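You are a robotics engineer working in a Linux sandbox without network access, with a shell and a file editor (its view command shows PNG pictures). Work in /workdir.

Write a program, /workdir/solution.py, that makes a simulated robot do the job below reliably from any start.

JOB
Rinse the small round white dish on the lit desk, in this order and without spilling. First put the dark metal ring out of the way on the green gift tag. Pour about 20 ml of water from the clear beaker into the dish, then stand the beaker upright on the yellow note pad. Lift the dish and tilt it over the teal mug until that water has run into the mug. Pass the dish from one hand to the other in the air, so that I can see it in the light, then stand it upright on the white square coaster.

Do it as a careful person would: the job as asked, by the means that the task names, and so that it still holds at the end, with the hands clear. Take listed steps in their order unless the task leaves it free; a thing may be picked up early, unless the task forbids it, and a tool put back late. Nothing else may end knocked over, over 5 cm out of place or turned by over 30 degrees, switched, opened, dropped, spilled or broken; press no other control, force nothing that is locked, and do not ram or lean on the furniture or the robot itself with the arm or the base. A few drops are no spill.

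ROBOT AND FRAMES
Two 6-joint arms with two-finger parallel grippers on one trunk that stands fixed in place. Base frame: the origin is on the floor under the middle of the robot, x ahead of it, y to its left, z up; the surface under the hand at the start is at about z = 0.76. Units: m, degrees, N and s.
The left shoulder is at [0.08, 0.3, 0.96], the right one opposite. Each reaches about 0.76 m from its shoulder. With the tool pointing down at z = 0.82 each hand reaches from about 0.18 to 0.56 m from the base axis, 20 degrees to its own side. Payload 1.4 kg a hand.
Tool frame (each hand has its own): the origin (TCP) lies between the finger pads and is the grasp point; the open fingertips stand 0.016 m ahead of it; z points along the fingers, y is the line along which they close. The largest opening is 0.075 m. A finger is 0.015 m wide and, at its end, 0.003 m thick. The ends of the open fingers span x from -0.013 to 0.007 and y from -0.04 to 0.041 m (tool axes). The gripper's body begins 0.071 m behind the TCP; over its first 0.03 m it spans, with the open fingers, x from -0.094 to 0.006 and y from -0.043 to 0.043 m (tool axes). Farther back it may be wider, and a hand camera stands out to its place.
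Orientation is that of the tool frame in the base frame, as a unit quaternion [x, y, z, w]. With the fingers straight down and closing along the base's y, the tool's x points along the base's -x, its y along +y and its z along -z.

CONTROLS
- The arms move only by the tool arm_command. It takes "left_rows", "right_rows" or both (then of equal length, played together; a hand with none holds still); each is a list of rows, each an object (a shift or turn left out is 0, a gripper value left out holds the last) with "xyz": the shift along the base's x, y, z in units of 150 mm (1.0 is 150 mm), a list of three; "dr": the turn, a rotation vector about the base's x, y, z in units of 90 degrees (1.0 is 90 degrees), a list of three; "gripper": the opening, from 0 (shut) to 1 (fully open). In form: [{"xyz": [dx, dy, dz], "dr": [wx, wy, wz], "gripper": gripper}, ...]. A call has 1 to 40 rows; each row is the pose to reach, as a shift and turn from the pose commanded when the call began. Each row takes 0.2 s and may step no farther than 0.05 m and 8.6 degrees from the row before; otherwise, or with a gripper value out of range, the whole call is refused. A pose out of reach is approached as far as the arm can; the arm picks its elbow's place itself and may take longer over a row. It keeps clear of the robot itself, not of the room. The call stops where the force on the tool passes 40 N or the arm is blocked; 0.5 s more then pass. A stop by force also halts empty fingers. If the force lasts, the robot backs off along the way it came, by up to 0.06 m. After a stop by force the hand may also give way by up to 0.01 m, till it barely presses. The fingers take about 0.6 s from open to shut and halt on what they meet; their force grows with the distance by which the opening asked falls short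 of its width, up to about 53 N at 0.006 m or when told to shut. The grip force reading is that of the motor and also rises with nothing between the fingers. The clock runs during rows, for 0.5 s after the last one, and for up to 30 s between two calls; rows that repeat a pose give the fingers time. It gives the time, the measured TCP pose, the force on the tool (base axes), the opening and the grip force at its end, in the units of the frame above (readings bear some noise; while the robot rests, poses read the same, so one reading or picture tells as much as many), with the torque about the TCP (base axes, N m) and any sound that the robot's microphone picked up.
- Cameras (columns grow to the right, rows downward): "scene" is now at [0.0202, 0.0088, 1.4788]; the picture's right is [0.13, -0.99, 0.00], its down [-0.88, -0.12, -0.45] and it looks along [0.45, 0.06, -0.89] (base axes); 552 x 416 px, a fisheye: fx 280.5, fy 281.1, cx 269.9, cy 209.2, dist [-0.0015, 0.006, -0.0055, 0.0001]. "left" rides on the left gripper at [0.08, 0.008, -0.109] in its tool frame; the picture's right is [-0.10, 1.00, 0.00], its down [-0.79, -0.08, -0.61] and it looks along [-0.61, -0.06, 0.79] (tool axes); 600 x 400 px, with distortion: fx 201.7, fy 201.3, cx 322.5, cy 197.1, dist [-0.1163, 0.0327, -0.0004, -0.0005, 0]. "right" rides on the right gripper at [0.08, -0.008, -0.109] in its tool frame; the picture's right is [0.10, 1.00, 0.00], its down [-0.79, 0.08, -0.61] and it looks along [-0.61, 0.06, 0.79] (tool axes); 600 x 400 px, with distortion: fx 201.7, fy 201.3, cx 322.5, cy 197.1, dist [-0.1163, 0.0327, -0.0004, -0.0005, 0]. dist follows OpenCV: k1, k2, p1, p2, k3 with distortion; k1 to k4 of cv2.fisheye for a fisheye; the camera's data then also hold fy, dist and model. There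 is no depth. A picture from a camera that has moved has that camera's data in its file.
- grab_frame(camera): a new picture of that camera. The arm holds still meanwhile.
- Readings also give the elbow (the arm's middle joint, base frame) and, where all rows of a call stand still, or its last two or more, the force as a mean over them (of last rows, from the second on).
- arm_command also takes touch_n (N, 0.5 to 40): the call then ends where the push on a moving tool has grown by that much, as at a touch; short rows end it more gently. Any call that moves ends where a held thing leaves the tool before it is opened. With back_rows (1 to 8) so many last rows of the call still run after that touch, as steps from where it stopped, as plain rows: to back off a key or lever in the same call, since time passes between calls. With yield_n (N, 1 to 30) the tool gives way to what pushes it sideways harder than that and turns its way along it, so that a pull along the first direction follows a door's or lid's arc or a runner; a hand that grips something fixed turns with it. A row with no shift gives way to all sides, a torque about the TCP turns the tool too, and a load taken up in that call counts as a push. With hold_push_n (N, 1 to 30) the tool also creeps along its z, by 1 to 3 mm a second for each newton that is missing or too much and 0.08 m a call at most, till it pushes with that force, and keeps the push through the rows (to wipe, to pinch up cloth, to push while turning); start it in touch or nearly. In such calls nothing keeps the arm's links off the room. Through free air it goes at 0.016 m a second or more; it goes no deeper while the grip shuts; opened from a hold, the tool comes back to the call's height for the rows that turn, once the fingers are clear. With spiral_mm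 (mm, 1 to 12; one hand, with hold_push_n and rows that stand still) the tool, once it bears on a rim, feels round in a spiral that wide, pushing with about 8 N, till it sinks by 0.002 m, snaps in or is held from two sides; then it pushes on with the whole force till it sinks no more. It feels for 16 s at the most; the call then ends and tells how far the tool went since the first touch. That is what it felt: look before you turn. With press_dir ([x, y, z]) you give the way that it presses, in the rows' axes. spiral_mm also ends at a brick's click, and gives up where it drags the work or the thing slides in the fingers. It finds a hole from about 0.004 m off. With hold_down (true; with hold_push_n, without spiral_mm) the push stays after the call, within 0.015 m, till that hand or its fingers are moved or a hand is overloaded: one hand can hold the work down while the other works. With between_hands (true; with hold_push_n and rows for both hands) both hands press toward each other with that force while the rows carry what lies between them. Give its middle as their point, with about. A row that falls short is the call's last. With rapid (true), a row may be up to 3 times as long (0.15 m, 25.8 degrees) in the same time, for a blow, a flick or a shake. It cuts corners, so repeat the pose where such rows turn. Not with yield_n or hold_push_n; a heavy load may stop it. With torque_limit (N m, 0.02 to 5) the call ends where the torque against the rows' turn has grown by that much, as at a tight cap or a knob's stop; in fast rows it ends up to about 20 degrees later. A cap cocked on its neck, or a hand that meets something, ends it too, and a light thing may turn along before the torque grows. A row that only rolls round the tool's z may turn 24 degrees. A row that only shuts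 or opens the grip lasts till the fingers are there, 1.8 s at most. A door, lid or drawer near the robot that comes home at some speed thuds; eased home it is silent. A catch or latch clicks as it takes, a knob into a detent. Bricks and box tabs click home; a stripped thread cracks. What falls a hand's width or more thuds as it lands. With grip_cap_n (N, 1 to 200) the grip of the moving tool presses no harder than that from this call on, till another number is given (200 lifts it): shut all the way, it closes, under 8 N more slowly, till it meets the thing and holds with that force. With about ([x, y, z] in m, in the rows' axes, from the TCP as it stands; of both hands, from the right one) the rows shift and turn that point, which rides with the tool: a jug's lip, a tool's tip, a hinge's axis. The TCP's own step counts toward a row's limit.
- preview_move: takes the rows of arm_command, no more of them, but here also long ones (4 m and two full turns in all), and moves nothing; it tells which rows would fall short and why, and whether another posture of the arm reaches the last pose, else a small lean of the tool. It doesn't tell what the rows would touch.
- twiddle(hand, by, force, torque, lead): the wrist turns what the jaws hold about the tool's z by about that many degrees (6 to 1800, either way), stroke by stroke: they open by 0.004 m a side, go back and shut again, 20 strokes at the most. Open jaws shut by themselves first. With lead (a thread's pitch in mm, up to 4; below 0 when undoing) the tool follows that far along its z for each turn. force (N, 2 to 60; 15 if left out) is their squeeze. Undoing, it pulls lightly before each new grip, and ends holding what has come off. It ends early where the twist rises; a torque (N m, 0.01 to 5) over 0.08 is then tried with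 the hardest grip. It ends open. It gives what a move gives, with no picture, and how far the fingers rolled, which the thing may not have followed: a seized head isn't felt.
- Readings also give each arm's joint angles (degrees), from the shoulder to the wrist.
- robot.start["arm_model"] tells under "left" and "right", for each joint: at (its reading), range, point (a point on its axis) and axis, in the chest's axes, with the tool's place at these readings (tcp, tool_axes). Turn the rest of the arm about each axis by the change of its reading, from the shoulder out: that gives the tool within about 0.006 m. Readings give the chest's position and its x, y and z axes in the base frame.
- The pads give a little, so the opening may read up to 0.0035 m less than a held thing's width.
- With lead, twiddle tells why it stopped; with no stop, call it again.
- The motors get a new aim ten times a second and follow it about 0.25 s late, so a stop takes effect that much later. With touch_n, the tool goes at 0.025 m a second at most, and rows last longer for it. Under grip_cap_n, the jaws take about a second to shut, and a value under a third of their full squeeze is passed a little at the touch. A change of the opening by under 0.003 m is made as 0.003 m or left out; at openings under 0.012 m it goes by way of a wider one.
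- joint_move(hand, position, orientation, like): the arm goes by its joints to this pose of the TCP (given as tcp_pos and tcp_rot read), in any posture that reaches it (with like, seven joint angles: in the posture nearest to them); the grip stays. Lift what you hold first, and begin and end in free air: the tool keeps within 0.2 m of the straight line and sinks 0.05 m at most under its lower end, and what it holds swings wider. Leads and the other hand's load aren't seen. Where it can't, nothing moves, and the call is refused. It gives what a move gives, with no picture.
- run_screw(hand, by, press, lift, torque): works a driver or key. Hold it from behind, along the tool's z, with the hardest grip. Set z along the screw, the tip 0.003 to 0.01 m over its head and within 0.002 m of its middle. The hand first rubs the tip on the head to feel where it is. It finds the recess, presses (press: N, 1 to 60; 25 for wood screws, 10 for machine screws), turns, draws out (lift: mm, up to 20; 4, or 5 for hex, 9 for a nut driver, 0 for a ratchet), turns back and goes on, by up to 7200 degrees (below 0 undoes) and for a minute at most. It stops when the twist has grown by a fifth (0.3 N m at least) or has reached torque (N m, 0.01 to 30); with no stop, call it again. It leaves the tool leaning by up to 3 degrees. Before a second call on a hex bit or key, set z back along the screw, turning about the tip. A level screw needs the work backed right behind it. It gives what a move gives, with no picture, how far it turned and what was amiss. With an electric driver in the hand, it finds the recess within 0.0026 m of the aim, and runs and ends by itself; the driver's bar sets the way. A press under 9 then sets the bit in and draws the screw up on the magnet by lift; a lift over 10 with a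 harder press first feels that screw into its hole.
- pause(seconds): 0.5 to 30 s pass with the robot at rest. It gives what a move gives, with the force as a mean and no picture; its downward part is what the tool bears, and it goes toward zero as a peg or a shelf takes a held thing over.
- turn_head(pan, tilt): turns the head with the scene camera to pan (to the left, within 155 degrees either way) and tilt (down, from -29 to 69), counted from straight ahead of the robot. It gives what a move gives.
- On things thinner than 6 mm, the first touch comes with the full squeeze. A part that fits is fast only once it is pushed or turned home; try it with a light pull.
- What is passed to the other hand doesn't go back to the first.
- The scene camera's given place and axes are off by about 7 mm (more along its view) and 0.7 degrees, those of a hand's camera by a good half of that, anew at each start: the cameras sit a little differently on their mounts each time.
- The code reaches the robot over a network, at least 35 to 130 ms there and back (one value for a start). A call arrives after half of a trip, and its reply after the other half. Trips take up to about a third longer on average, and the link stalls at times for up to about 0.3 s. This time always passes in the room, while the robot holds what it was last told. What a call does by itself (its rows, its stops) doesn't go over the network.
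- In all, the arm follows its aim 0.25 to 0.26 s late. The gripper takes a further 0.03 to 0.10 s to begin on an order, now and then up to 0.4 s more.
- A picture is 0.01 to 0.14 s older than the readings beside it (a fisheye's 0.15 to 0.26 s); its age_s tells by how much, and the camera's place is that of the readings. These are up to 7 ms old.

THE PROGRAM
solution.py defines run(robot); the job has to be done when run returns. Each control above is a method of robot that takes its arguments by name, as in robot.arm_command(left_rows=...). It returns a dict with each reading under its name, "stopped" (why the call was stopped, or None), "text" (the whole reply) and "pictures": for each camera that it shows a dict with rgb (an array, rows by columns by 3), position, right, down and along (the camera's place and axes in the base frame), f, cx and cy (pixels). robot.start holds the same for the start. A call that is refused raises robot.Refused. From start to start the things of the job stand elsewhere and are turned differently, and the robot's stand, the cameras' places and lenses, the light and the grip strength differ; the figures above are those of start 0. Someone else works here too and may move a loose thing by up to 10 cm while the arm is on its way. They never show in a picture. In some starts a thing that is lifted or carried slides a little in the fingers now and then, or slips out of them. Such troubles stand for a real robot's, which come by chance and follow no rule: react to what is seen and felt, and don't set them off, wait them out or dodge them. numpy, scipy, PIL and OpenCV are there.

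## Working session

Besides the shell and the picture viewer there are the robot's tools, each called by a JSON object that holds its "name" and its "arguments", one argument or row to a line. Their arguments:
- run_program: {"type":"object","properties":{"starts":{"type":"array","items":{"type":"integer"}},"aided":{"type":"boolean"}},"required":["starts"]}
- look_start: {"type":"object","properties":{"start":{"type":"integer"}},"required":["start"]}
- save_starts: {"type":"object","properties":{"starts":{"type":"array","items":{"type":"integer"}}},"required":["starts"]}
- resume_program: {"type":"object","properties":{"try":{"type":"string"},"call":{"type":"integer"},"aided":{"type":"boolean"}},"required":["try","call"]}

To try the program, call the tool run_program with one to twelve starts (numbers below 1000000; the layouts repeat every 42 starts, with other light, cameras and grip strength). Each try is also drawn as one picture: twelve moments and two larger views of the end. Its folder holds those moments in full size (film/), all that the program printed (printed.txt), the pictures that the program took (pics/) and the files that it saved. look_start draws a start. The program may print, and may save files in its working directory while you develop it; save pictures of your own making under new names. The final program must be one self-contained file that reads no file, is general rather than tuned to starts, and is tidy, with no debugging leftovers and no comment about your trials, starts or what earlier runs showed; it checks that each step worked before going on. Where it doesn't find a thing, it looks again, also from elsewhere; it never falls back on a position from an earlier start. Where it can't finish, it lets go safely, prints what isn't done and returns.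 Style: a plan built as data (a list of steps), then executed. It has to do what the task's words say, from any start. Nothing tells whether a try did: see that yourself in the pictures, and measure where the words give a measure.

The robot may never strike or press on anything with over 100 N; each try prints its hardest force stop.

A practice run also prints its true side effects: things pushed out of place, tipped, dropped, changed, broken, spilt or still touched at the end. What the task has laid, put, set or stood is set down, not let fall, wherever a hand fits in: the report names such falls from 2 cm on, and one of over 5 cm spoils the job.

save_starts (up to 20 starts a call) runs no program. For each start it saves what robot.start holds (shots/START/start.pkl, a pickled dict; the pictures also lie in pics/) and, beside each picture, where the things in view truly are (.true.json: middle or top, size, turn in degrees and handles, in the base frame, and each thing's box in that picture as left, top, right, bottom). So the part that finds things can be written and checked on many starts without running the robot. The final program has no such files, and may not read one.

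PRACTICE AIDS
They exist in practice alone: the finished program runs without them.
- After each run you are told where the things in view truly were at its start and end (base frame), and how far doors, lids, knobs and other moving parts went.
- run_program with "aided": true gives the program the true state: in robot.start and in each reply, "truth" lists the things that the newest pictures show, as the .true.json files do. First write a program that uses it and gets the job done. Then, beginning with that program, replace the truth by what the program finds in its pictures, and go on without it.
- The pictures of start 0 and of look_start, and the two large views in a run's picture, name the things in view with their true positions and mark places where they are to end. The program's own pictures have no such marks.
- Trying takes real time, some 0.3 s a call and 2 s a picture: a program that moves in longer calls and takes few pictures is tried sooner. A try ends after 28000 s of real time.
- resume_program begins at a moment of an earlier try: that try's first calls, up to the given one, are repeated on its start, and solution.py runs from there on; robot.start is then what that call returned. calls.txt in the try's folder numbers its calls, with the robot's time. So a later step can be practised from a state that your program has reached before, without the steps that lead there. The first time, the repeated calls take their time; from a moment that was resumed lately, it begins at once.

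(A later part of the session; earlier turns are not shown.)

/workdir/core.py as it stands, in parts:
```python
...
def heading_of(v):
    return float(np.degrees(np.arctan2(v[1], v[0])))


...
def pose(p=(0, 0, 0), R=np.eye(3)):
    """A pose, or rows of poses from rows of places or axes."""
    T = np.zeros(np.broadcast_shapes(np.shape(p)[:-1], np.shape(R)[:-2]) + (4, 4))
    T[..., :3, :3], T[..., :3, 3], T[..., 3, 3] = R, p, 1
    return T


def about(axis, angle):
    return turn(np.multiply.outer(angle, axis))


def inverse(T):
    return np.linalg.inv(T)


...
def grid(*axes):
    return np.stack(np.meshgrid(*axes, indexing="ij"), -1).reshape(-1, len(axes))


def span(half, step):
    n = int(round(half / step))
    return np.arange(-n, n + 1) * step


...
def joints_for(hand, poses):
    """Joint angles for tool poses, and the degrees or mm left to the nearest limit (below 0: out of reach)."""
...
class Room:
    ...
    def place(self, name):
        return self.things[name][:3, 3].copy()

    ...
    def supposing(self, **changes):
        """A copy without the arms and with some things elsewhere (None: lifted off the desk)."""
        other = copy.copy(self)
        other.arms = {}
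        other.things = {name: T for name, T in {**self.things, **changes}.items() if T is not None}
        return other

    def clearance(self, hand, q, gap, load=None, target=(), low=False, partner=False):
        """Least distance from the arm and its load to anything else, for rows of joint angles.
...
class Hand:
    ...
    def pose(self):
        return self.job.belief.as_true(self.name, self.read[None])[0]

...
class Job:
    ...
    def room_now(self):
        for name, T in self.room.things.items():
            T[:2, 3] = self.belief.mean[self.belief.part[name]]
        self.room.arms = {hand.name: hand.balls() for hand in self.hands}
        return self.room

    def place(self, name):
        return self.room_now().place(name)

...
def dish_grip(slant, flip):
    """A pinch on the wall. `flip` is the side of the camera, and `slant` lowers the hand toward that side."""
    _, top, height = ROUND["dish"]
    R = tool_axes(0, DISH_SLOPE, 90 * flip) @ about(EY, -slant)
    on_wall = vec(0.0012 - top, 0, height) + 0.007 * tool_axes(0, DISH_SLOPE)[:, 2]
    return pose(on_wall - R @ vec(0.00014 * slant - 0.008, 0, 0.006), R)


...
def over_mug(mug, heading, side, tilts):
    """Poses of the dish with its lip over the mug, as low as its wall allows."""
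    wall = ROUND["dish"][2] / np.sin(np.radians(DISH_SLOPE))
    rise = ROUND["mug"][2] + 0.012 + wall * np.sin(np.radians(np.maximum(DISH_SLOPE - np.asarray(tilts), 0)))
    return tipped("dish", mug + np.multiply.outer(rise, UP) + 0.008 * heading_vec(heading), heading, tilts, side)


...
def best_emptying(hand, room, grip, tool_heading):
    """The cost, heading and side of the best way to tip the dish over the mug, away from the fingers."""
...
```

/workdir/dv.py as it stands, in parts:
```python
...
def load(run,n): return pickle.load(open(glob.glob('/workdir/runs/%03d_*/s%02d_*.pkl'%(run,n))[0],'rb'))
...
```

```bash
cd /workdir; grep -nE "plan dish|plan passing|== state|SETBACK|held|slid|in tool|in_tool" runs/041_start155/log.txt | head -70; cat t36.py; cat devrun.py
```

```text
20:== state 0 after call 5 real 8s
47:== state 1 after call 13 real 26s
74:== state 2 after call 21 real 46s
107:  > k015_right_held
108:held right ring score 0.99 moved [ 0.5  0.1 -2. ] [-0.   1.1  0. ] gap 0.0346
115:  > k017_right_held
116:held right ring score 0.97 moved [0. 0. 0.] [0. 0. 0.] gap 0.0346
121:  > k019_right_held
122:held right ring score 0.84 moved [0. 0. 0.] [0. 0. 0.] gap 0.0346
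142:== state 3 after call 42 real 93s
177:  > k026_left_held
178:held left beaker score 0.77 moved [-0.1 -0.6  0.9] [-0.  -0.1 -0. ] gap 0.0666
180:  > k027_left_held
181:held left beaker score 0.78 moved [0. 0. 0.] [0. 0. 0.] gap 0.0666
192:  > k029_left_held
193:held left beaker score 0.64 moved [0. 0. 0.] [0. 0. 0.] gap 0.0666
204:  > k033_left_held
205:held left beaker score 0.53 moved [0. 0. 0.] [0. 0. 0.] gap 0.0666
215:  > k037_left_held
216:held left beaker score 0.78 moved [0. 0. 0.] [0. 0. 0.] gap 0.0666
227:  > k039_left_held
228:held left beaker score 0.59 moved [-2.2 -0.2  5.2] [ 0.2 -5.  -0.3] gap 0.0664
238:== state 4 after call 65 real 197s
247:  > k044_left_held
248:held left beaker score 0.75 moved [0. 0. 0.] [0. 0. 0.] gap 0.0664
253:  > k046_left_held
254:held left beaker score 0.78 moved [0. 0. 0.] [0. 0. 0.] gap 0.0664
275:== state 5 after call 78 real 237s
284:plan dish left 0 1 inf -34.43938085866533
285:plan dish left 0 -1 inf -34.43938085866533
286:plan dish left 20 1 inf -5.707437168157757
287:plan dish left 20 -1 1.37 -63.17132454917291
288:plan dish left 40 1 2.63 17.20828975469594
289:plan dish left 40 -1 2.66 -86.0870514720266
290:plan dish right 0 1 0.51 30.406199483463947
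291:plan dish right 0 -1 0.72 30.406199483463947
292:plan dish right 20 1 0.86 59.13814317397152
293:plan dish right 20 -1 0.97 1.674255792956373
294:plan dish right 40 1 2.30 82.05387009682522
295:plan dish right 40 -1 2.41 -21.241471129897324
296:plan passing right 7.77
297:plan passing right 8.25
298:plan passing right 7.87
299:plan passing right 8.67
300:plan passing left 2.62
301:plan dish total 3.98
319:  > k054_left_held
320:held left dish score 0.94 moved [-3.5 -0.9  1.9] [ 2.6 -4.7 -0.4] gap 0.0038
326:SETBACK empty the dish into the mug there is no room to tilt the dish over the mug
343:SETBACK empty the dish into the mug there is no room to tilt the dish over the mug
360:SETBACK empty the dish into the mug there is no room to tilt the dish over the mug
377:SETBACK empty the dish into the mug there is no room to tilt the dish over the mug
396:SETBACK empty the dish into the mug there is no room to tilt the dish over the mug
415:SETBACK empty the dish into the mug there is no room to tilt the dish over the mug
from offl import *
import pickle
core.note=lambda *a:None
for tag in '67':
    job=pickle.load(open('runs/032_start91/state_%s.pkl'%tag,'rb')); room=job.room_now().supposing()
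    print(tag,{n:room.place(n).round(3).tolist() for n in room.things},room.handle,room.corner)
    for h in job.hands:
        print(h.name)
        for slant in(-25,-10,0,15,30,45):
            print('  ',slant,[ '%.1f'%best_set_down(h,room,'dish',inverse(dish_grip(slant,f)),'coaster')[0] for f in(1,-1)])
h=job.left; g=inverse(h.load[1]); g=pose(R=about(UP,-heading_of(-g[:3,3])))@g
for slant in(-10,0,15,30,45):
    for f in(1,-1):
        d=dish_grip(slant,f); d=pose(R=about(UP,-heading_of(-d[:3,3])))@d
        s,r=difference(d,g)
        if np.linalg.norm(r)<20: print(slant,f,(s*1000).round(1),r.round(1))
import pickle, traceback, time, numpy as np
import core, devlog
from devlog import note
class Proxy:
    def __init__(s,r,calls=0): s._r=r; s.start=r.start; s.Refused=r.Refused; s.calls=calls
    def __getattr__(s,n):
        f=getattr(s._r,n)
        def g(**k):
            s.calls+=1; r=f(**k)
            if r.get('stopped') or r.get('sound') or 'out of reach' in r.get('text',''): note('!!','call',s.calls,n,r.get('stopped'),r.get('sound'),r.get('text','')[:1200].replace('\n',' / '))
            return r
        return g
def dump(job,tag):
    r=job.robot; job.robot=None; rd=job.readings; job.readings={k:v for k,v in rd.items() if k!='pictures'}
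    vs=[getattr(h,'view',None) for h in job.hands]
    for h in job.hands: h.view=None
    job.calls=r.calls; pickle.dump(job,open('state_%s.pkl'%tag,'wb')); job.robot=r
    for h,v in zip(job.hands,vs): h.view=v
    note('== state',tag,'after call',r.calls,'real %.0fs'%(time.time()-devlog.D.t0))
def play(robot,state=None,first=0,last=99):
    if state is None: job=core.Job(Proxy(robot))
    else: job=pickle.load(open(state,'rb')); job.robot=Proxy(robot,job.calls)
    for i,st in list(enumerate(core.PLAN))[first:last+1]:
        note('=====',i,st[0])
        try: ok=core.carry_out(job,*st)
        except Exception: note(traceback.format_exc()); print('crash in',st[0]); return
        if not ok: print('gave up',st[0]); return
        dump(job,str(i))

class Faulty(Proxy):
    """Dev only: lets the victim go once, to rehearse the recovery."""
    def arm_command(s,**k):
        real=Proxy.__getattr__(s,'arm_command'); job=s.job; f=s.faults[0] if s.faults else None
        h=f and job.holder(f['name'])
        if h and f'{h.name}_rows' in k and f.get('cond',lambda j:True)(job) and not (f['name']=='dish' and all(x.grips('dish') for x in job.hands)):
            key=f'{h.name}_rows'; rows=k[key]
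            if np.linalg.norm(rows[-1]['xyz'])>.05:
                f['when']-=1
                if f['when']==0:
                    s.faults.pop(0); m=max(1,int(len(rows)*f['frac']))
                    real(**{key:rows[:m]})
                    real(**{key:[{'gripper':min(1,(h.gap+f.get('open',.012))/.075)}]*4})
                    r=dict(real(**{key:[{'gripper':0}]*2}))
                    note('INJECTED',f['name'],'gap',r[h.name+'_finger_gap'],r[h.name+'_tcp_pos'])
                    if r[h.name+'_finger_gap']<.001 or f['name']=='ring' and r[h.name+'_finger_gap']<.02: r['stopped']='the held thing left the tool'; return r
                    d=np.array(rows[m-1]['xyz']); R=core.turn(np.array(rows[m-1]['dr'])*90)
                    rest=[dict(x,xyz=(np.array(x['xyz'])-d).tolist(),dr=(core.rotvec_of(core.turn(np.array(x['dr'])*90)@R.T)/90).tolist()) for x in rows[m:]]
                    return real(**{key:rest}) if rest else r
        return real(**k)
def play_faulty(robot,faults,last=99):
    p=Faulty(robot); p.faults=faults; job=p.job=core.Job(p); note('FAULTS',[{k:v for k,v in f.items() if k!='cond'} for f in faults])
    for i,st in list(enumerate(core.PLAN))[:last+1]:
        note('=====',i,st[0])
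        try: ok=core.carry_out(job,*st)
        except Exception: note(traceback.format_exc()); print('crash in',st[0]); return
        if not ok: print('gave up',st[0]); core.carry_out(job,'let go',core.give_up,()); return
        dump(job,str(i))
```

```bash
cd /workdir; sed -n 275,345p runs/041_start155/log.txt; cat src/p4*.py
```

```text
== state 5 after call 78 real 237s
===== 6 empty the dish into the mug
survey mug score 0.81  [ 0.5689 -0.2148  0.76  ] [-0. -0.]
survey dish score 1.00  [ 0.5321 -0.0234  0.76  ] [ 1. -0.]
survey beaker score 0.83  [0.6318 0.1126 0.772 ] [4. 3.]
survey ring score 1.00  [0.6621 0.0013 0.761 ] [-3. -0.]
survey tag score 1.00  [0.6603 0.0009 0.76  ] [-0.  1.]
survey coaster score 1.00  [ 0.7525 -0.0785  0.76  ] [ 0. -0.]
  > k050_scene
plan dish left 0 1 inf -34.43938085866533
plan dish left 0 -1 inf -34.43938085866533
plan dish left 20 1 inf -5.707437168157757
plan dish left 20 -1 1.37 -63.17132454917291
plan dish left 40 1 2.63 17.20828975469594
plan dish left 40 -1 2.66 -86.0870514720266
plan dish right 0 1 0.51 30.406199483463947
plan dish right 0 -1 0.72 30.406199483463947
plan dish right 20 1 0.86 59.13814317397152
plan dish right 20 -1 0.97 1.674255792956373
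plan dish right 40 1 2.30 82.05387009682522
plan dish right 40 -1 2.41 -21.241471129897324
plan passing right 7.77
plan passing right 8.25
plan passing right 7.87
plan passing right 8.67
plan passing left 2.62
plan dish total 3.98
path left free 0.047
drive left 140.6 to [0.4846 0.0238 0.8628] off [-1.9  0.8 -1.6] [0.1 0.3 0.3] bias [ 0.18  0.08 -0.17 -0.    0.02  0.08] gap 0.036
look left turn [-0.09 -0.16  0.45] sd [0.25 0.26 0.22] doubt 0.6 True
  > k051_left_dish
spot left dish score 1.00 off [-4.3 -1.   0.4] sd [0.7 0.3 0.6]
drive left 143.0 to [0.4902 0.0197 0.8057] off [-2.7  0.2 -2.1] [0.4 0.6 0.2] bias [ 0.05  0.1  -0.24 -0.37 -0.14 -0.06] gap 0.036
look left turn [ 0.12 -0.16  0.26] sd [0.19 0.38 0.16] doubt 0.6 True
  > k052_left_dish
spot left dish score 0.76 off [-1.7 -0.6 -0.2] sd [0.8 0.3 0.5]
drive left 144.7 to [0.4901 0.0198 0.8057] off [ 0.7  0.3 -0.5] [-0.  -0.2  0.2] bias [ 0.06  0.1  -0.24 -0.12 -0.24 -0.11] gap 0.036
drive left 146.7 to [0.5024 0.0113 0.791 ] off [-0.1 -0.3  1.4] [-0.  -0.2 -0.2] bias [ 0.06  0.1  -0.24 -0.12 -0.24 -0.11] gap 0.036
look left turn [0.05 0.35 0.1 ] sd [0.21 0.37 0.19] doubt 0.6 True
  > k053_left_dish
spot left dish score 0.71 off [-0.5 -0.5  0.2] sd [0.8 0.3 0.4]
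drive left 148.7 to [0.5077 0.0077 0.7847] off [ 0.  -0.9  0.5] [-0.  -0.2 -0.3] bias [ 0.06  0.1  -0.24 -0.12 -0.24 -0.11] gap 0.02
grip left 0 -> 0.0038 55.1 [0.5088 0.0069 0.7856] [-2.6, 1.7, 1.6]
drive left 152.4 to [0.5088 0.0069 0.8256] off [-0.1 -1.  -1.9] [0.4 0.3 0.1] bias [ 0.06 -0.12  0.07 -0.49 -0.24 -0.11] gap 0.0038
  > k054_left_held
held left dish score 0.94 moved [-3.5 -0.9  1.9] [ 2.6 -4.7 -0.4] gap 0.0038
look left turn [-0.12 -0.05 -0.17] sd [0.27 0.31 0.26] doubt 0.6 True
survey mug score 0.79  [ 0.569  -0.2149  0.76  ] [ 0. -0.]
survey ring score 1.06  [0.6616 0.0012 0.761 ] [-3. -0.]
survey coaster score 1.00  [ 0.7526 -0.0786  0.76  ] [ 0. -0.]
  > k055_scene
SETBACK empty the dish into the mug there is no room to tilt the dish over the mug
drive left 154.5 to [0.5086 0.0058 0.8347] off [-1.4  0.4 -3.1] [ 0.3  0.4 -0.2] bias [ 0.06 -0.3   0.07 -0.61 -0.24 -0.11] gap 0.0038
path left free 0.049
drive left 159.6 to [0.4759 0.2797 0.8968] off [-0.7 -0.8 -0.1] [ 0.1 -0.2 -0.5] bias [ 0.04 -0.23 -0.08 -0.47 -0.11  0.12] gap 0.0038
desk [ 0.461  -0.2532 -0.0146] fit 0.72 [-0.3162 -0.3881 -1.0398]
survey mug score 0.81  [ 0.5691 -0.2149  0.76  ] [ 0. -0.]
survey beaker score 0.85  [0.6321 0.1128 0.772 ] [3. 3.]
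survey ring score 1.00  [0.6621 0.0013 0.761 ] [-3. -0.]
survey tag score 1.00  [0.6604 0.001  0.76  ] [0. 1.]
survey coaster score 1.00  [ 0.7523 -0.0785  0.76  ] [-0.  0.]
  > k056_scene
survey mug score 0.81  [ 0.5691 -0.2147  0.76  ] [0. 0.]
survey beaker score 0.85  [0.6321 0.1127 0.772 ] [3. 3.]
survey ring score 1.00  [0.6622 0.0013 0.761 ] [-3. -0.]
survey tag score 1.00  [0.6604 0.001  0.76  ] [0. 1.]
survey coaster score 1.00  [ 0.7523 -0.0785  0.76  ] [-0. -0.]
  > k057_scene
SETBACK empty the dish into the mug there is no room to tilt the dish over the mug
drive left 163.8 to [0.4753 0.279  0.9067] off [ 0.9 -0.3  0.6] [ 0.1 -0.1  0. ] bias [ 0.04 -0.27  0.04 -0.5  -0.11  0.12] gap 0.0038
path left free 0.072


# ----------------------------------------------------------------------------
# The arms and what they must keep clear of
# ----------------------------------------------------------------------------

UPPER_ARM, FOREARM, WRIST_LINK, FOREARM_BEND, STRETCHED = 0.264, 0.2522, 0.074, 13.76, 0.512
WRIST_IN_TOOL = vec(-0.044, 0, -0.1663)
JOINT_LOW = vec(-80, -60, 30, -88, 2, -118)  # with a straighter elbow, friction reads as a force that stops the arm
JOINT_HIGH = vec(100, 118, 175, 88, 178, 118)

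TRUNK = (vec(-0.15, -0.43, 0.6), vec(0.168, 0.43, 0.895))
FURNITURE = {  # boxes, from the front right corner of the desk
    "desk": ((-0.008, 0.0, 0.0), (0.55, 1.7, DESK_Z)),
    "knobs": ((-0.04, 0.0, 0.0), (0.0, 1.7, 0.70)),
    "side wall": ((0.195, 0.003, DESK_Z), (0.55, 0.035, 1.3)),
    "switch": ((0.225, 0.03, 0.85), (0.26, 0.05, 0.885)),
    "back wall": ((0.51, -1.0, 0.0), (0.7, 1.7, 2.0)),
    "hutch": ((0.195, 0.0, 1.22), (0.55, 1.7, 2.0)),
    "printer": ((0.255, 0.392, DESK_Z), (0.49, 0.725, 0.912)),
    "tray": ((0.047, 0.445, DESK_Z), (0.26, 0.678, 0.787)),
    "sheet": ((0.16, 0.49, 0.8), (0.26, 0.625, 0.87)),
    "screen": ((0.1, 0.85, DESK_Z), (0.55, 1.7, 1.21)),
    "side table": ((-0.3, -1.2, 0.0), (0.55, -0.1, 0.765)),
    "office things": ((0.0, -1.2, DESK_Z), (0.55, -0.28, 0.86)),
    "files": ((-0.3, -1.2, DESK_Z), (0.55, -0.55, 1.05)),
}


def shoulder(hand):
    return vec(0.06, 0.3 * MIRROR[hand], 0.96)


def arm_frames(hand, q):
    """Tool poses, and points and axes of the six joints, for rows of joint angles."""
    q, side = np.atleast_2d(q), -MIRROR[hand]
    yaw = about(UP, side * q[:, 0])

    def pitched(angle):
        return yaw @ about(EY, angle)

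    link = pitched(q[:, 1] + q[:, 2] + q[:, 3])
    R = link @ about(EX, side * (q[:, 4] - 90)) @ about(UP, side * q[:, 5])
    upper = shoulder(hand) + 0.02 * yaw[:, :, 0]
    elbow = upper + UPPER_ARM * pitched(q[:, 1])[:, :, 2]
    lower = elbow + FOREARM * pitched(q[:, 1] + q[:, 2] - FOREARM_BEND)[:, :, 2]
    wrist = lower + WRIST_LINK * link[:, :, 2]
    points = np.stack([upper - 0.02 * yaw[:, :, 0], upper, elbow, lower, wrist, wrist], 1)
    axes = np.stack([side * yaw[:, :, 2]] + [yaw[:, :, 1]] * 3 + [side * link[:, :, 0], side * R[:, :, 2]], 1)
    return pose(wrist - R @ WRIST_IN_TOOL, R), points, axes


def joints_for(hand, poses):
    """Joint angles for tool poses, and the degrees or mm left to the nearest limit (below 0: out of reach)."""
    poses, side = np.asarray(poses).reshape(-1, 4, 4), -MIRROR[hand]
    R = poses[:, :3, :3]
    wrist = poses[:, :3, 3] + R @ WRIST_IN_TOOL - shoulder(hand)
    yaw = np.degrees(np.arctan2(wrist[:, 1], wrist[:, 0]))
    M = about(UP, -yaw) @ R
    swing = -np.degrees(np.arcsin(np.clip(M[:, 1, 2], -1, 1)))
    pitch = np.arctan2(M[:, 0, 2], M[:, 2, 2]) % (2 * np.pi)
    roll = np.degrees(np.arctan2(M[:, 1, 0], M[:, 1, 1]))
    out = np.hypot(wrist[:, 0], wrist[:, 1]) - 0.02 - WRIST_LINK * np.sin(pitch)
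    high = wrist[:, 2] - WRIST_LINK * np.cos(pitch)
    cosine = (out ** 2 + high ** 2 - UPPER_ARM ** 2 - FOREARM ** 2) / (2 * UPPER_ARM * FOREARM)
    bend = np.arccos(np.clip(cosine, *np.cos(np.radians(vec(JOINT_HIGH[2] - 1, JOINT_LOW[2] + 1) - FOREARM_BEND))))
    lift = np.degrees(np.arctan2(out, high) - np.arctan2(FOREARM * np.sin(bend), UPPER_ARM + FOREARM * np.cos(bend)))
    elbow = np.degrees(bend) + FOREARM_BEND
    q = np.c_[side * yaw, lift, elbow, np.degrees(pitch) - lift - elbow, 90 + side * swing, side * roll]
    slack = np.minimum(q - JOINT_LOW, JOINT_HIGH - q).min(1)
    return q, np.minimum(slack, 1000 * (STRETCHED - np.hypot(out, high)))


def hand_balls(hand, gap):
    """Balls (x, y, z, radius; tool axes) that fill the hand. The fingers' come first."""
    finger = [(0.001, 0.002, 0.012, 0.005), (-0.009, 0.002, 0.011, 0.005), (0.0, 0.004, -0.008, 0.006),
              (-0.024, 0.004, -0.007, 0.006), (-0.004, 0.009, -0.033, 0.011), (-0.024, 0.009, -0.033, 0.011),
              (-0.044, 0.008, -0.033, 0.009), (-0.008, 0.014, -0.056, 0.015), (-0.04, 0.014, -0.056, 0.015),
              (-0.072, 0.012, -0.056, 0.013)]
    balls = [(x, side * (gap / 2 + y), z, r) for x, y, z, r in finger for side in (1, -1)]
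    balls += [(x, y, -0.086, 0.018) for x in (-0.01, -0.044, -0.078) for y in (-0.031, 0, 0.031)]
    balls += [(-0.044, 0, -0.115, 0.035), (-0.044, 0, -0.145, 0.035)]
    balls += [(x, 0, -0.133, 0.013) for x in (0.005, 0.035, 0.06)] + [(0.087, 0.008 * MIRROR[hand], -0.118, 0.021)]
    return np.array(balls)


FINGER_BALLS, TIP_BALLS = 20, 8


def load_balls(name, in_tool):
    foot, top, height = ROUND[name]
    rings = [circle(foot + (top - foot) * s - 0.002, 0.002 + s * (height - 0.004), FULL_TURN[::4])
             for s in np.linspace(0, 1, 2 + int(height / 0.035))]
    points = carry(in_tool, np.vstack(rings))
    return np.c_[points, np.full(len(points), 0.003)]


def arm_balls(hand, q, in_tool):
    """Middles (rows, balls, 3) and radii of the balls that fill an arm, starting with `in_tool`."""
    T, points, axes = arm_frames(hand, q)
    upper, elbow, lower, wrist = (points[:, i] for i in (1, 2, 3, 4))
    knee = elbow + 0.06 * unit(np.cross(lower - elbow, axes[:, 2])) + 0.06 * (lower - elbow)
    links = [(wrist + MIRROR[hand] * out * axes[:, 4], 0.039) for out in (0, 0.04, 0.072)] + [(lower, 0.045), (elbow, 0.055)]
    links += [(knee + (lower - knee) * s, 0.042) for s in (0, 0.2, 0.4, 0.6, 0.8)]
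    links += [(upper + (elbow - upper) * s, 0.042) for s in (0.5, 0.75)]
    middles = np.einsum("kij,nj->kni", T[:, :3, :3], in_tool[:, :3]) + T[:, None, :3, 3]
    return (np.concatenate([middles, np.stack([m for m, _ in links], 1)], 1),
            np.r_[in_tool[:, 3], [r for _, r in links]])


def box_distance(points, low, high):
    beyond = np.maximum(low - points, points - high)
    return np.linalg.norm(np.maximum(beyond, 0), axis=-1) + np.minimum(beyond.max(-1), 0)


def can_distance(points, foot, radius, height):
    local = points - foot
    beyond = np.stack([np.hypot(local[..., 0], local[..., 1]) - radius, np.abs(local[..., 2] - height / 2) - height / 2], -1)
    return np.linalg.norm(np.maximum(beyond, 0), axis=-1) + np.minimum(beyond.max(-1), 0)


class Room:
    """Where the furniture and the things stand, and where each arm is."""

    def __init__(self):
        self.corner = None
        self.things = {}
        self.handle = None
        self.arms = {}
        self.whim = np.zeros(12)  # shifts the liking for poses, so that a new attempt goes another way
        self.leeway = 0.0  # how much closer to the mug, and farther out on a support, a late attempt may go

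    def place(self, name):
        return self.things[name][:3, 3].copy()

    def stands_on(self, name, support):
        if name not in self.things or support not in self.things:
            return False
        off_middle = carry(inverse(self.things[support]), self.place(name))[:2]
        return bool((np.abs(off_middle) < spare_room(name, support) + 0.009 + self.leeway).all())

    def ring_in_dish(self):
        return np.linalg.norm((self.place("dish") - self.place("ring"))[:2]) < 0.02

    def supposing(self, **changes):
        """A copy without the arms and with some things elsewhere (None: lifted off the desk)."""
        other = copy.copy(self)
        other.arms = {}
        other.things = {name: T for name, T in {**self.things, **changes}.items() if T is not None}
        return other

    def clearance(self, hand, q, gap, load=None, target=(), low=False, partner=False):
        """Least distance from the arm and its load to anything else, for rows of joint angles.

        Fingers and load may touch the `target` things; with `low`, fingertips and load may come
        near the desk top; with `partner`, near the other hand.
        """
        balls = hand_balls(hand, gap)
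        index = np.arange(len(balls))
        working, lowest = index < FINGER_BALLS, index < TIP_BALLS
        if load is not None:
            carried = load_balls(*load)
            balls = np.vstack([balls, carried])
            working, lowest = (np.r_[flags, np.ones(len(carried), bool)] for flags in (working, lowest))
        middles, radii = arm_balls(hand, q, balls)
        working, lowest = (np.r_[flags, np.zeros(len(radii) - len(flags), bool)] for flags in (working, lowest))
        distance = box_distance(middles, *TRUNK)
        of_hand = slice(len(balls))
        distance[:, of_hand] = np.minimum(distance[:, of_hand], can_distance(middles[:, of_hand], shoulder(hand) - 0.11 * UP, 0.06, 0.15))
        for name, (near, far) in FURNITURE.items():
            d = box_distance(middles, self.corner + near, self.corner + far)
            distance = np.minimum(distance, d + (lowest * 0.03 if low and name == "desk" else 0))
        for name, T in self.things.items():
            if name in ROUND:
                d = can_distance(middles, T[:3, 3], *ROUND[name][1:])
            elif name == "pad":
                d = box_distance(carry(inverse(T), middles), flat_corners(name)[2] * vec(1, 1, 0), flat_corners(name)[0])
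            else:
                continue
            if name == "mug":
                d = np.minimum(d, self.handle_distance(middles)) + self.leeway
            distance = np.minimum(distance, np.where(working & (name in target), 1.0, d))
        for other, (other_middles, other_radii) in self.arms.items():
            if other != hand:
                squares = (middles ** 2).sum(-1)[..., None] + (other_middles ** 2).sum(-1) - 2 * middles @ other_middles.T
                d = (np.sqrt(np.maximum(squares, 0)) - other_radii).min(-1)
                distance = np.minimum(distance, d + (0.005 if partner else -0.01))
        return (distance - radii).min(1)

    def handle_distance(self, points):
        foot = self.place("mug") + 0.02 * UP
        if self.handle is None:
            return can_distance(points, foot, 0.078, 0.068)
        return np.minimum(*[can_distance(points, foot + r * heading_vec(self.handle), 0.014, 0.068) for r in (0.048, 0.066)])


def leg_poses(hand, A, B, level):
    """Poses from A to B: on a straight line if `level`, else as the joints turn evenly."""
    shift, rotation = difference(A, B)
    if level:
        n = int(max(np.linalg.norm(shift) / 0.012, np.linalg.norm(rotation) / 4)) + 1
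        shares = np.arange(1, n + 1) / n
        return pose(A[:3, 3] + np.outer(shares, shift), about(rotation, shares) @ A[:3, :3])
    qa, qb = joints_for(hand, [A, B])[0]
    n = int(max(np.linalg.norm(shift) / 0.012, np.abs(qb - qa).max() / 3)) + 1
    return arm_frames(hand, qa + np.outer(np.arange(1, n + 1) / n, qb - qa))[0]


def find_path(room, hand, start, goal, gap, load=None, level=False, wanted=0.03, **near):
    """The best of several ways from start to goal, and the least room that it leaves."""
    rng = np.random.default_rng(0)
    at_ends = room.clearance(hand, joints_for(hand, [start, goal])[0], gap, load, **near)

    def judged(stops):
        stops = [start] + stops + [goal]
        if len(stops) > 2 and joints_for(hand, stops[1:-1])[1].min() < 3:
            return None
        path = np.concatenate([leg_poses(hand, a, b, level) for a, b in zip(stops, stops[1:])])
        q, slack = joints_for(hand, path)
        if slack.min() < min(0.0, joints_for(hand, [start, goal])[1].min()) - 1 or np.abs(np.diff(q, axis=0)).max(initial=0) > 25:
            return None
        steps = np.linalg.norm(np.diff(np.vstack([start[None, :3, 3], path[:, :3, 3]]), axis=0), axis=1)
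        gone = np.cumsum(steps)
        needed = np.minimum(wanted, np.minimum(at_ends[0] + 0.25 * gone, at_ends[1] + 0.25 * (gone[-1] - gone)))
        free = room.clearance(hand, q, gap, load, **near)
        lack = max((needed - free).max() - 0.002, 0)
        return 40 * lack + gone[-1] + 0.002 * len(path), lack, path, free.min()

    def drawn_in(T, back, rise):
        inward = unit((shoulder(hand) - T[:3, 3]) * vec(1, 1, 0))
        return shifted(T, back * inward + rise * UP)

    ways = [[]]
    for back, rise in itertools.product((0.0, 0.05, 0.11), (0.04, 0.08, 0.13)):
        a, b = drawn_in(start, back, rise), drawn_in(goal, back, rise)
        ways += [[a], [b], [a, b], [drawn_in(between(start, goal, 0.5), back, rise)]]
    best = judged([])
    for attempt in range(5):
        if best is not None and best[1] == 0:
            break
        found = [f for f in map(judged, ways) if f is not None] + ([best] if best else [])
        best = min(found, key=lambda f: f[0], default=None)
        ways = [[shifted(drawn_in(T, rng.uniform(0, 0.2), rng.uniform(0, 0.2)), rng.normal(0, 0.03, 3))
                 for T in ([start, goal] if i % 3 else [start, between(start, goal, 0.5), goal])] for i in range(40)]
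    return (None, -1.0) if best is None else best[2:]
```

```bash
cd /workdir; cat offl.py | head -30; cat > t45.py <<'E'
from offl import *
import pickle
core.note=lambda *a:None
job=pickle.load(open('runs/041_start155/state_5.pkl','rb')); room=job.room_now().supposing(dish=None)
print({n:room.place(n).round(3).tolist() for n in room.things},room.handle,room.corner)
d=pickle.load(open('runs/041_start155/k054_left_held.pkl','rb'))
print(type(d), d.keys() if hasattr(d,'keys') else [type(x) for x in d])
h=job.left
grip=pose(R=about(UP,-63.17))@dish_grip(20,-1)
print(best_emptying(h,room,grip,heading_of(grip[:3,2])), heading_of(grip[:3,2]))
def table(grip,th):
    tries = grid(span(90, 15), span(80, 20))
    sides = heading_of(-grip[:3, 3]) + tries[:, 1]
    headings = th + tries[:, 0] + sides - heading_of(grip[:3, 2])
    poses = np.array([over_mug(room.place("mug"), h_, s, vec(0, 30, 55, 75, EMPTYING_TILT)) for h_, s in zip(headings, sides)]) @ grip
    q,sl=joints_for('left',poses); fr=room.clearance('left',q,0.004,("dish", inverse(grip)), target=("mug",))
    np.set_printoptions(linewidth=200,suppress=True)
    print(sl.reshape(13,9,5).min(2).round(0)); print((fr.reshape(13,9,5).min(2)*1000).round(0))
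table(grip,heading_of(grip[:3,2]))
E
python t45.py; sed -n 1,200p src/p6*.py
```

```text
from dv import *
import devlog, time
from types import SimpleNamespace as NS
def mock(i,rng=None):
    s=start(i); T=truth(i); job=Job(NS(start=s)); D=tpose(T['pin dish'])[:3,3]; job.room.corner=D-[.073,.228,.76]; job.room.corner[2]=0
    job.readings=dict(s)
    for h in job.hands: setpose(job,h,parked(h.name))
    for n in THINGS:
        P=tpose(T[NAMES[n]])
        if n=='mug': P[:3,3]=carry(P,[-.019,0,0]); job.room.handle=T['mug']['yaw']
        if n in ROUND: P=pose(P[:3,3])
        job.put(n,P,.002)
    return job
def setpose(job,h,P):
    P=job.belief.as_read(h.name,P[None])[0]; job.readings[h.name+'_tcp_pos']=P[:3,3]; job.readings[h.name+'_tcp_rot']=Rotation.from_matrix(P[:3,:3]).as_quat()
if __name__=='__main__':
  for i in range(30):
    job=mock(i); L=[]; core.note=lambda *a:L.append(a); t=time.time(); out='%2d'%i
    for pl,n,sup in((plan_ring,'ring','tag'),(plan_beaker,'beaker','pad')):
        try:
            h,g=pl(job); c,th=best_set_down(h,job.room_now().supposing(**{n:None}),n,inverse(g),sup); g0=pose(R=about(UP,-heading_of(g[:3,2])))@g
            out+=' | %s %-5s pitch %2.0f z %.3f head %4.0f pick %.2f put %.2f off %4.1f head %4.0f'%(n,h.name,-np.degrees(np.arcsin(g[2,2])),g[2,3],heading_of(g[:3,2]),best_pick(h,job.room,n,g0)[0],c,np.hypot(*th[:2,3])*1000,heading_of((th@g)[:3,2]))
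            job.put(n,pose(job.place(sup)+th[:3,3]),.002)
        except Setback as e: out+=' | '+str(e)
    print(out,'%.1fs'%(time.time()-t))
{'mug': [0.569, -0.215, 0.76], 'pad': [0.63, 0.112, 0.76], 'tag': [0.66, 0.0, 0.76], 'coaster': [0.752, -0.079, 0.76], 'ring': [0.665, 0.001, 0.761], 'beaker': [0.628, 0.11, 0.772]} 56.0 [ 0.463  -0.2523 -0.    ]
<class 'dict'> dict_keys(['view', 'items', 'extra', 'hand'])
(np.float64(0.650666588273008), np.float64(-132.87918349716506), np.float64(-132.87918349716506)) -34.438056309492424
[[-277. -278. -275. -269. -259. -324. -406. -441. -438.]
 [-222. -220. -214. -206. -244. -355. -416. -431. -410.]
 [-165. -160. -152. -151. -290. -377. -415. -409. -372.]
 [-112. -104.  -94. -209. -327. -390. -404. -377. -324.]
 [ -65.  -55. -117. -267. -355. -392. -383. -336. -265.]
 [ -27.  -34. -196. -315. -374. -386. -354. -286. -184.]
 [  -2. -102. -272. -350. -383. -371. -316. -224.  -83.]
 [ -43. -240. -326. -376. -384. -347. -270. -152.  -24.]
 [-211. -307. -364. -391. -376. -317. -217.  -75.  -40.]
 [-286. -352. -393. -398. -360. -279. -157.  -71.  -81.]
 [-336. -389. -413. -397. -337. -236. -121. -131. -138.]
 [-380. -418. -423. -387. -307. -187. -186. -194. -198.]
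 [-415. -438. -424. -368. -271. -238. -247. -253. -255.]]
[[38. 54. 60. 54. 50. 66. 60. 39. 24.]
 [42. 55. 65. 59. 48. 64. 59. 36. 39.]
 [41. 55. 68. 62. 48. 61. 59. 45. 46.]
 [41. 50. 69. 55. 48. 61. 59. 54. 47.]
 [34. 52. 70. 48. 48. 64. 60. 55. 50.]
 [27. 50. 50. 50. 49. 63. 61. 58. 39.]
 [33. 41. 53. 46. 51. 61. 62. 60. 54.]
 [32. 50. 53. 46. 53. 56. 62. 63. 50.]
 [27. 53. 51. 52. 56. 53. 67. 64. 50.]
 [37. 51. 56. 60. 58. 52. 70. 64. 47.]
 [38. 50. 57. 59. 56. 53. 69. 48. 47.]
 [39. 49. 57. 58. 55. 54. 67. 47. 47.]
 [39. 49. 57. 58. 54. 54. 55. 46. 51.]]


# ----------------------------------------------------------------------------
# Where the hands truly are: a Kalman filter over the arms' errors and the things' places
# ----------------------------------------------------------------------------

ARM_ERRORS = (  # usual value and spread
    ((0,) * 6, (0.5, 0.5, 0.5, 1.6, 1.3, 3.2)),  # zero of each joint
    ((0, 0.06, 0.1, 0.3, 0, 0), (0.01, 0.05, 0.1, 0.3, 0.6, 0.6)),  # give of each joint per N m
    ((0,) * 6, (0.6,) * 6),  # gain of each joint
    ((-0.2, -1.2), (0.3, 0.4)),  # lean of the shoulder
    ((0, 0, -0.003), (0.009, 0.008, 0.003)),  # shift of the shoulder
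    ((0,) * 6, (0.001,) * 3 + (0.4,) * 3),  # pose of the tool on the wrist
    ((0,) * 6, (0.0014, 0.0014, 0.0011, 0.2, 0.2, 0.22)),  # what holds near one posture only
)
USUAL, SPREAD = (np.concatenate(part) for part in zip(*ARM_ERRORS))
THINGS = ("mug", "dish", "beaker", "ring", "pad", "tag", "coaster")


def error_terms(hand, q, nearness):
    """For rows of joint angles: how each of ARM_ERRORS shifts and turns the tool (rows, 6, errors)."""
    T, points, axes = arm_frames(hand, q)
    R, tcp, ones = T[:, :3, :3], T[:, None, :3, 3], np.ones((len(T), 1, 1))

    def swings(lines, through):
        return np.concatenate([np.radians(np.cross(lines, tcp - through)), lines], -1).transpose(0, 2, 1)

    masses = ((0.75, points[:, 2], 1), (0.6, points[:, 3], 2), (0.5, points[:, 4], 3), (0.76, tcp[:, 0] + R @ vec(-0.034, 0, -0.1), 5))
    torque = sum((np.cross(at[:, None] - points, -9.81 * mass * UP) * axes).sum(-1) * (np.arange(6) <= last) for mass, at, last in masses)
    J = swings(axes, points)
    on_wrist = np.block([[R, 0 * R], [0 * R, R]])
    return np.concatenate([J, J * torque[:, None], J * np.radians(q - vec(40, 30, 100, 20, 90, 0))[:, None],
                           swings(ones * np.eye(3)[:2], points[:, :1]), ones * np.eye(6)[:, :3], on_wrist,
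                           np.reshape(nearness, (-1, 1, 1)) * ones * np.eye(6)], -1)


def displaced(poses, errors):
    return pose(poses[:, :3, 3] + errors[:, :3], turn(errors[:, 3:]) @ poses[:, :3, :3])


class Belief:
    def __init__(self):
        n = len(USUAL)
        self.part = {hand: slice(i * n, (i + 1) * n) for i, hand in enumerate(HANDS)}
        self.part.update({name: slice(2 * n + 2 * i, 2 * n + 2 * i + 2) for i, name in enumerate(THINGS)})
        self.mean = np.r_[USUAL, USUAL, np.zeros(2 * len(THINGS))]
        self.covariance = np.diag(np.r_[SPREAD, SPREAD, np.ones(2 * len(THINGS))] ** 2)
        self.last_seen = {hand: np.zeros(6) for hand in HANDS}

    def nearness(self, hand, q):
        return np.exp(-np.sum(((q - self.last_seen[hand]) / 45) ** 2, axis=-1))

    def terms(self, hand, read):
        """The error of the tool at these read poses, as a linear map of the mean."""
        q = np.clip(joints_for(hand, read)[0], JOINT_LOW, JOINT_HIGH)
        terms = np.zeros((len(q), 6, len(self.mean)))
        terms[:, :, self.part[hand]] = error_terms(hand, q, self.nearness(hand, q))
        return terms

    def as_true(self, hand, read):
        return displaced(read, self.terms(hand, read) @ self.mean)

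    def as_read(self, hand, true):
        read = true
        for _ in range(2):
            read = displaced(true, -self.terms(hand, read) @ self.mean)
        return read

    def fade(self, indices, keep, spread):
        self.mean[indices] *= keep
        self.covariance[indices] *= keep
        self.covariance[:, indices] *= keep
        self.covariance[indices, indices] += np.diag((1 - keep ** 2) * spread ** 2)

    def arrive(self, hand, read):
        """Before a look: forgets what held only near the posture of the last one."""
        q, end = joints_for(hand, read)[0][0], self.part[hand].stop
        self.fade(slice(end - 6, end), 0.9 * self.nearness(hand, q), SPREAD[-6:])
        self.last_seen[hand] = q

    def put(self, name, place, spread):
        self.fade(self.part[name], 0.0, np.full(2, spread))
        self.mean[self.part[name]] = place[:2]

    def learn(self, rows, surprise, noise, gate=np.inf):
        """Takes in a measurement, unless it is more than `gate` spreads off what was expected."""
        doubt = rows @ self.covariance @ rows.T + noise
        if surprise @ np.linalg.solve(doubt, surprise) > gate ** 2:
            return False
        gain = self.covariance @ rows.T @ np.linalg.inv(doubt)
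        self.mean += gain @ surprise
        self.covariance -= gain @ doubt @ gain.T
        return True


# ----------------------------------------------------------------------------
# Moving a hand and looking with it
# ----------------------------------------------------------------------------

FRICTION_LAG = vec(0.13, 0.58, 0.34, 0.24, 0.24, 0.24)  # degrees by which each joint trails its command
JOINT_GIVE = vec(0.72, 0.72, 0.72, 2.9, 2.9, 2.9)  # degrees per N m
MASS = {"ring": 0.02, "beaker": 0.29, "dish": 0.07}
HELD_GAP = {"ring": (0.028, 0.039), "beaker": (0.062, 0.073), "dish": (0.0005, 0.011)}
BRISK, CAREFUL, SLOW = (0.036, 7.0), (0.018, 4.5), (0.007, 2.5)  # m and degrees a row


class Setback(Exception):
    """Something is not as the step expects it."""


def paced(hand, stops, pace):
    """Poses along straight legs between the stops, one a row, with a gentle start and end."""
    path = np.concatenate([stops[:1]] + [leg_poses(hand.name, a, b, True) for a, b in zip(stops, stops[1:])])
    joint_steps = np.abs(np.diff(hand.joints(path)[0], axis=0)).max(1)
    steps = [max(np.linalg.norm(shift) / pace[0], np.linalg.norm(rotation) / pace[1], joints / (1.2 * pace[1]), 1e-6)
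             for (shift, rotation), joints in zip(map(difference, path[:-1], path[1:]), joint_steps)]
    marks = np.r_[0, np.cumsum(steps)]
    count = int(np.ceil(marks[-1])) + 3
    speeds = np.minimum(np.minimum(np.arange(count) + 1, count - np.arange(count)) / 4, 1)
    places = np.interp(np.cumsum(speeds) / speeds.sum() * marks[-1], marks, np.arange(len(path)))
    legs = np.minimum(places.astype(int), len(path) - 2)
    return np.array([between(path[i], path[i + 1], place - i) for i, place in zip(legs, places)])


class Hand:
    def __init__(self, job, name):
        self.job, self.name = job, name
        self.command, self.unsure_moves, self.bias = self.read, 0, np.zeros(6)
        self.way, self.lead, self.borne = np.zeros(6), np.zeros(6), 0.0
        self.load, self.load_fit, self.near = None, 0.0, None
        self.given_mount = inverse(self.read) @ View(job.robot.start["pictures"][name]).pose
        self.mount = self.given_mount

    def reading(self, what):
        return self.job.readings[f"{self.name}_{what}"]

    @property
    def read(self):
        return pose(self.reading("tcp_pos"), Rotation.from_quat(self.reading("tcp_rot")).as_matrix())

    @property
    def pose(self):
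        return self.job.belief.as_true(self.name, self.read[None])[0]

    @property
    def gap(self):
        return float(self.reading("finger_gap"))

    @property
    def held(self):
        """The pose of what the hand holds."""
        return self.pose @ self.load[1]

    def joints(self, poses):
        return joints_for(self.name, self.job.belief.as_read(self.name, np.reshape(poses, (-1, 4, 4))))

    def balls(self, loaded=True):
        in_tool = hand_balls(self.name, self.gap)
        if self.load and loaded:
            in_tool = np.vstack([in_tool, load_balls(*self.load)])
        middles, radii = arm_balls(self.name, joints_for(self.name, self.pose)[0], in_tool)
        return middles[0], radii

    def send(self, commands, gap=None, **options):
        """Plays commanded poses as rows, cutting steps that are too long."""
        poses, last = [], self.command
        for T in commands:
            shift, rotation = difference(last, T)
            parts = int(max(np.linalg.norm(shift) / 0.048, np.linalg.norm(rotation) / 8.3)) + 1
            poses += [between(last, T, (k + 1) / parts) for k in range(parts)]
            last = T
        grip = {} if gap is None else {"gripper": float(np.clip(gap / WIDEST, 0, 1))}
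        for begin in range(0, len(poses), 40):
            batch = poses[begin:begin + 40]
            rows = [{"xyz": (shift / 0.15).tolist(), "dr": (rotation / 90).tolist(), **grip}
                    for shift, rotation in (difference(self.command, T) for T in batch)]
            reply = self.job.call("arm_command", **{f"{self.name}_rows": rows}, **options)
            self.command, stopped, cut_short = batch[-1], reply["stopped"], "out of reach" in reply["text"]
            if cut_short:
                self.unsure_moves = 2
            if stopped or np.linalg.norm(difference(self.command, self.read)[0]) > (0.025 if cut_short else 0.04):
                note("SHORT", *show_off(self.read, self.command), "q", joints_for(self.name, [self.command, self.read])[0].round(), self.job.readings["text"][:300])  # DEV
                self.command, self.unsure_moves = self.read, 2
                raise Setback(f"the {self.name} arm was stopped: {stopped or 'it fell short'}")

    def droop(self, q):
        """Degrees by which the joints would give under each kg of the load, for rows of joint angles."""
        if not self.load:
            return np.zeros_like(q)
        T, points, axes = arm_frames(self.name, q)
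        middle = T[:, :3] @ self.load[1] @ vec(0, 0, 0.4 * ROUND[self.load[0]][2], 1)
        return JOINT_GIVE * (np.cross(middle[:, None] - points, -9.81 * UP) * axes).sum(-1)

    def drive(self, poses, learn=0.6, bearing=True, **options):
        """Goes through true poses, leading each joint by as much as friction and load hold it back."""
        wanted = np.clip(self.joints(poses)[0], JOINT_LOW + 1, JOINT_HIGH - 1)
        wanted = np.vstack([wanted, wanted[-1]])
        mass = MASS[self.load[0]] if self.load and bearing else 0.0
        start = at = joints_for(self.name, self.read)[0][0]
        commands = []
```

```bash
cd /workdir; cat t44.py; cat t35.py | head -60; sed -n 1,60p src/p3*.py
```

```text
from t35 import *
core.note=lambda *a:L.append(a)
part=int(sys.argv[1])
# stress: mug in front of the coaster, handle every way
rng=np.random.default_rng(5); n=0
for i in list(range(30))[part::2]:
    job=mock(i); r=job.room_now(); C=r.place('coaster'); D=r.place('dish')
    for k in range(2):
        for _ in range(300):
            p=C+rng.uniform(.095,.135)*heading_vec(rng.uniform(130,230)); hd=rng.uniform(0,360); rel=p-r.corner; hp=p+.06*heading_vec(hd)
            if rel[0]<.03 or rel[1]<.035 or (rel[0]>.15 and rel[1]<.08): continue
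            if any(np.hypot(*(p-r.place(nm))[:2])<rad+.047 or np.hypot(*(hp-r.place(nm))[:2])<rad+.02 for nm in THINGS if nm not in('mug','ring') for rad in [ROUND[nm][1] if nm in ROUND else FLAT[nm][1]*.55]): continue
            if np.linalg.norm(p-r.place('mug'))<.1: break
        else: continue
        j=staged(i,p); j.room.handle=hd; out='%2d %s handle %3.0f'%(i,rel[:2].round(3),hd)
        for lee in(0,.005,.01):
            j.room.leeway=lee; L=[]; t=time.time()
            try: h,g=plan_dish(j); out+=' | %s %s %.0fs'%(h.name,[a[0] for a in L if a[0].startswith('plan dish total')][0].split()[-1],time.time()-t); break
            except Setback: out+=' | FAIL'
        print(out,flush=True)
from offl import *
import sys,pickle
def cases(n=4,seed=0):
    rng=np.random.default_rng(seed); out=[]
    for i in range(30):
        job=mock(i); r=job.room_now(); k=0; tries=0
        while k<n and tries<500:
            tries+=1
            p=r.place('mug')+rng.uniform(.06,.1)*heading_vec(rng.uniform(0,360)); rel=p-r.corner
            if rel[0]<.03 or rel[1]<.035 or (rel[0]>.15 and rel[1]<.08): continue
            hp=p+.06*heading_vec(r.handle)
            bad=False
            for nm in THINGS:
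                if nm in('mug','ring'): continue
                rad=ROUND[nm][1] if nm in ROUND else FLAT[nm][1]*.55
                if np.hypot(*(p-r.place(nm))[:2])<rad+.047 or np.hypot(*(hp-r.place(nm))[:2])<rad+.02: bad=True
            if bad: continue
            out.append((i,p)); k+=1
    return out
def staged(i,p,stage=2):
    job=mock(i); job.put('mug',pose(p),.002)
    if stage>0: job.put('ring',pose(job.place('tag')+.001*UP),.002)
    if stage>1: job.put('beaker',pose(job.place('pad')+.012*UP),.002)
    return job
if __name__=='__main__':
    core.note=lambda *a:None; res=[]
    for i,p in cases():
        job=staged(i,p); room=job.room_now().supposing(dish=None)
        c=[last_grips(h,room)[0][0] for h in job.hands]
        res.append((i,p,c))
        if min(c)>4: print(i,(p-job.room.corner)[:2].round(3),'coaster',(job.place('coaster')-job.room.corner)[:2].round(3),np.round(c,1),flush=True)
    pickle.dump(res,open('mugcases.pkl','wb')); print(len(res),np.histogram([min(r[2]) for r in res],[0,1,2,4,6,9,14,1e9,np.inf])[0])


# ----------------------------------------------------------------------------
# The things of the job. A thing's frame lies in the middle of its foot, z up.
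# ----------------------------------------------------------------------------

DESK_Z = 0.76
ROUND = {  # foot radius, top radius, height
    "dish": (0.0175, 0.0415, 0.027),
    "ring": (0.0172, 0.0172, 0.018),
    "beaker": (0.0332, 0.0361, 0.110),
    "mug": (0.0385, 0.0392, 0.095),
}
FLAT = {  # width, length, thickness
    "tag": (0.055, 0.100, 0.001),
    "pad": (0.076, 0.076, 0.012),
    "coaster": (0.095, 0.095, 0.004),
}
LOOKS = {  # the shade that shows the thing, and its usual step at the thing's edge
    "dish": ("white", 0.45), "ring": ("dark", 0.5), "beaker": ("pale", 0.15), "mug": ("green", 0.35),
    "tag": ("green", 0.4), "pad": ("yellow", 0.25), "coaster": ("white", 0.45),
}
RING_SEAT = 0.004
GLASS, GLASS_FLOOR = 0.003, 0.0035  # thickness of the beaker's wall and floor
FULL_TURN = np.linspace(0, 2 * np.pi, 48, endpoint=False)


def flat_corners(name):
    width, length, thickness = FLAT[name]
    return np.array([[x * width / 2, y * length / 2, thickness] for x, y in ((1, 1), (-1, 1), (-1, -1), (1, -1))])


def spare_room(name, support):
    """How far a thing may stand from the middle of a flat support, across it and along it."""
    return vec(*FLAT[support][:2]) / 2 - np.mean(ROUND[name][:2])


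def solid_points(name):
    """Points whose hull is the thing."""
    if name in FLAT:
        return np.vstack([flat_corners(name), flat_corners(name) * vec(1, 1, 0)])
    foot, top, height = ROUND[name]
    return np.vstack([circle(foot, 0, FULL_TURN[::3]), circle(top, height, FULL_TURN[::3])])


def outlines_of(name, eye):
    """The edges of a thing that show from `eye` (in the thing's frame)."""
    look, near_by = LOOKS[name], np.linalg.norm(eye) < 0.35
    if name in FLAT:
        corners = flat_corners(name)
        edge = Outline.polyline(corners[[0, 1, 2, 3, 0]], corners.mean(0), *look, step=0.006)
        if near_by and name != "tag":
            side_shows = ((eye - edge.points) * np.cross(edge.tangents, UP)).sum(1) > 0
            edge.points[side_shows, 2] = 0
        return [edge]
    foot, top, height = ROUND[name]
    if name == "dish":
        return [Outline.arc(top, height, FULL_TURN, UP * height, *look)]
    facing = np.arctan2(eye[1], eye[0])
    radius_at_eye = foot + (top - foot) * eye[2] / height
```

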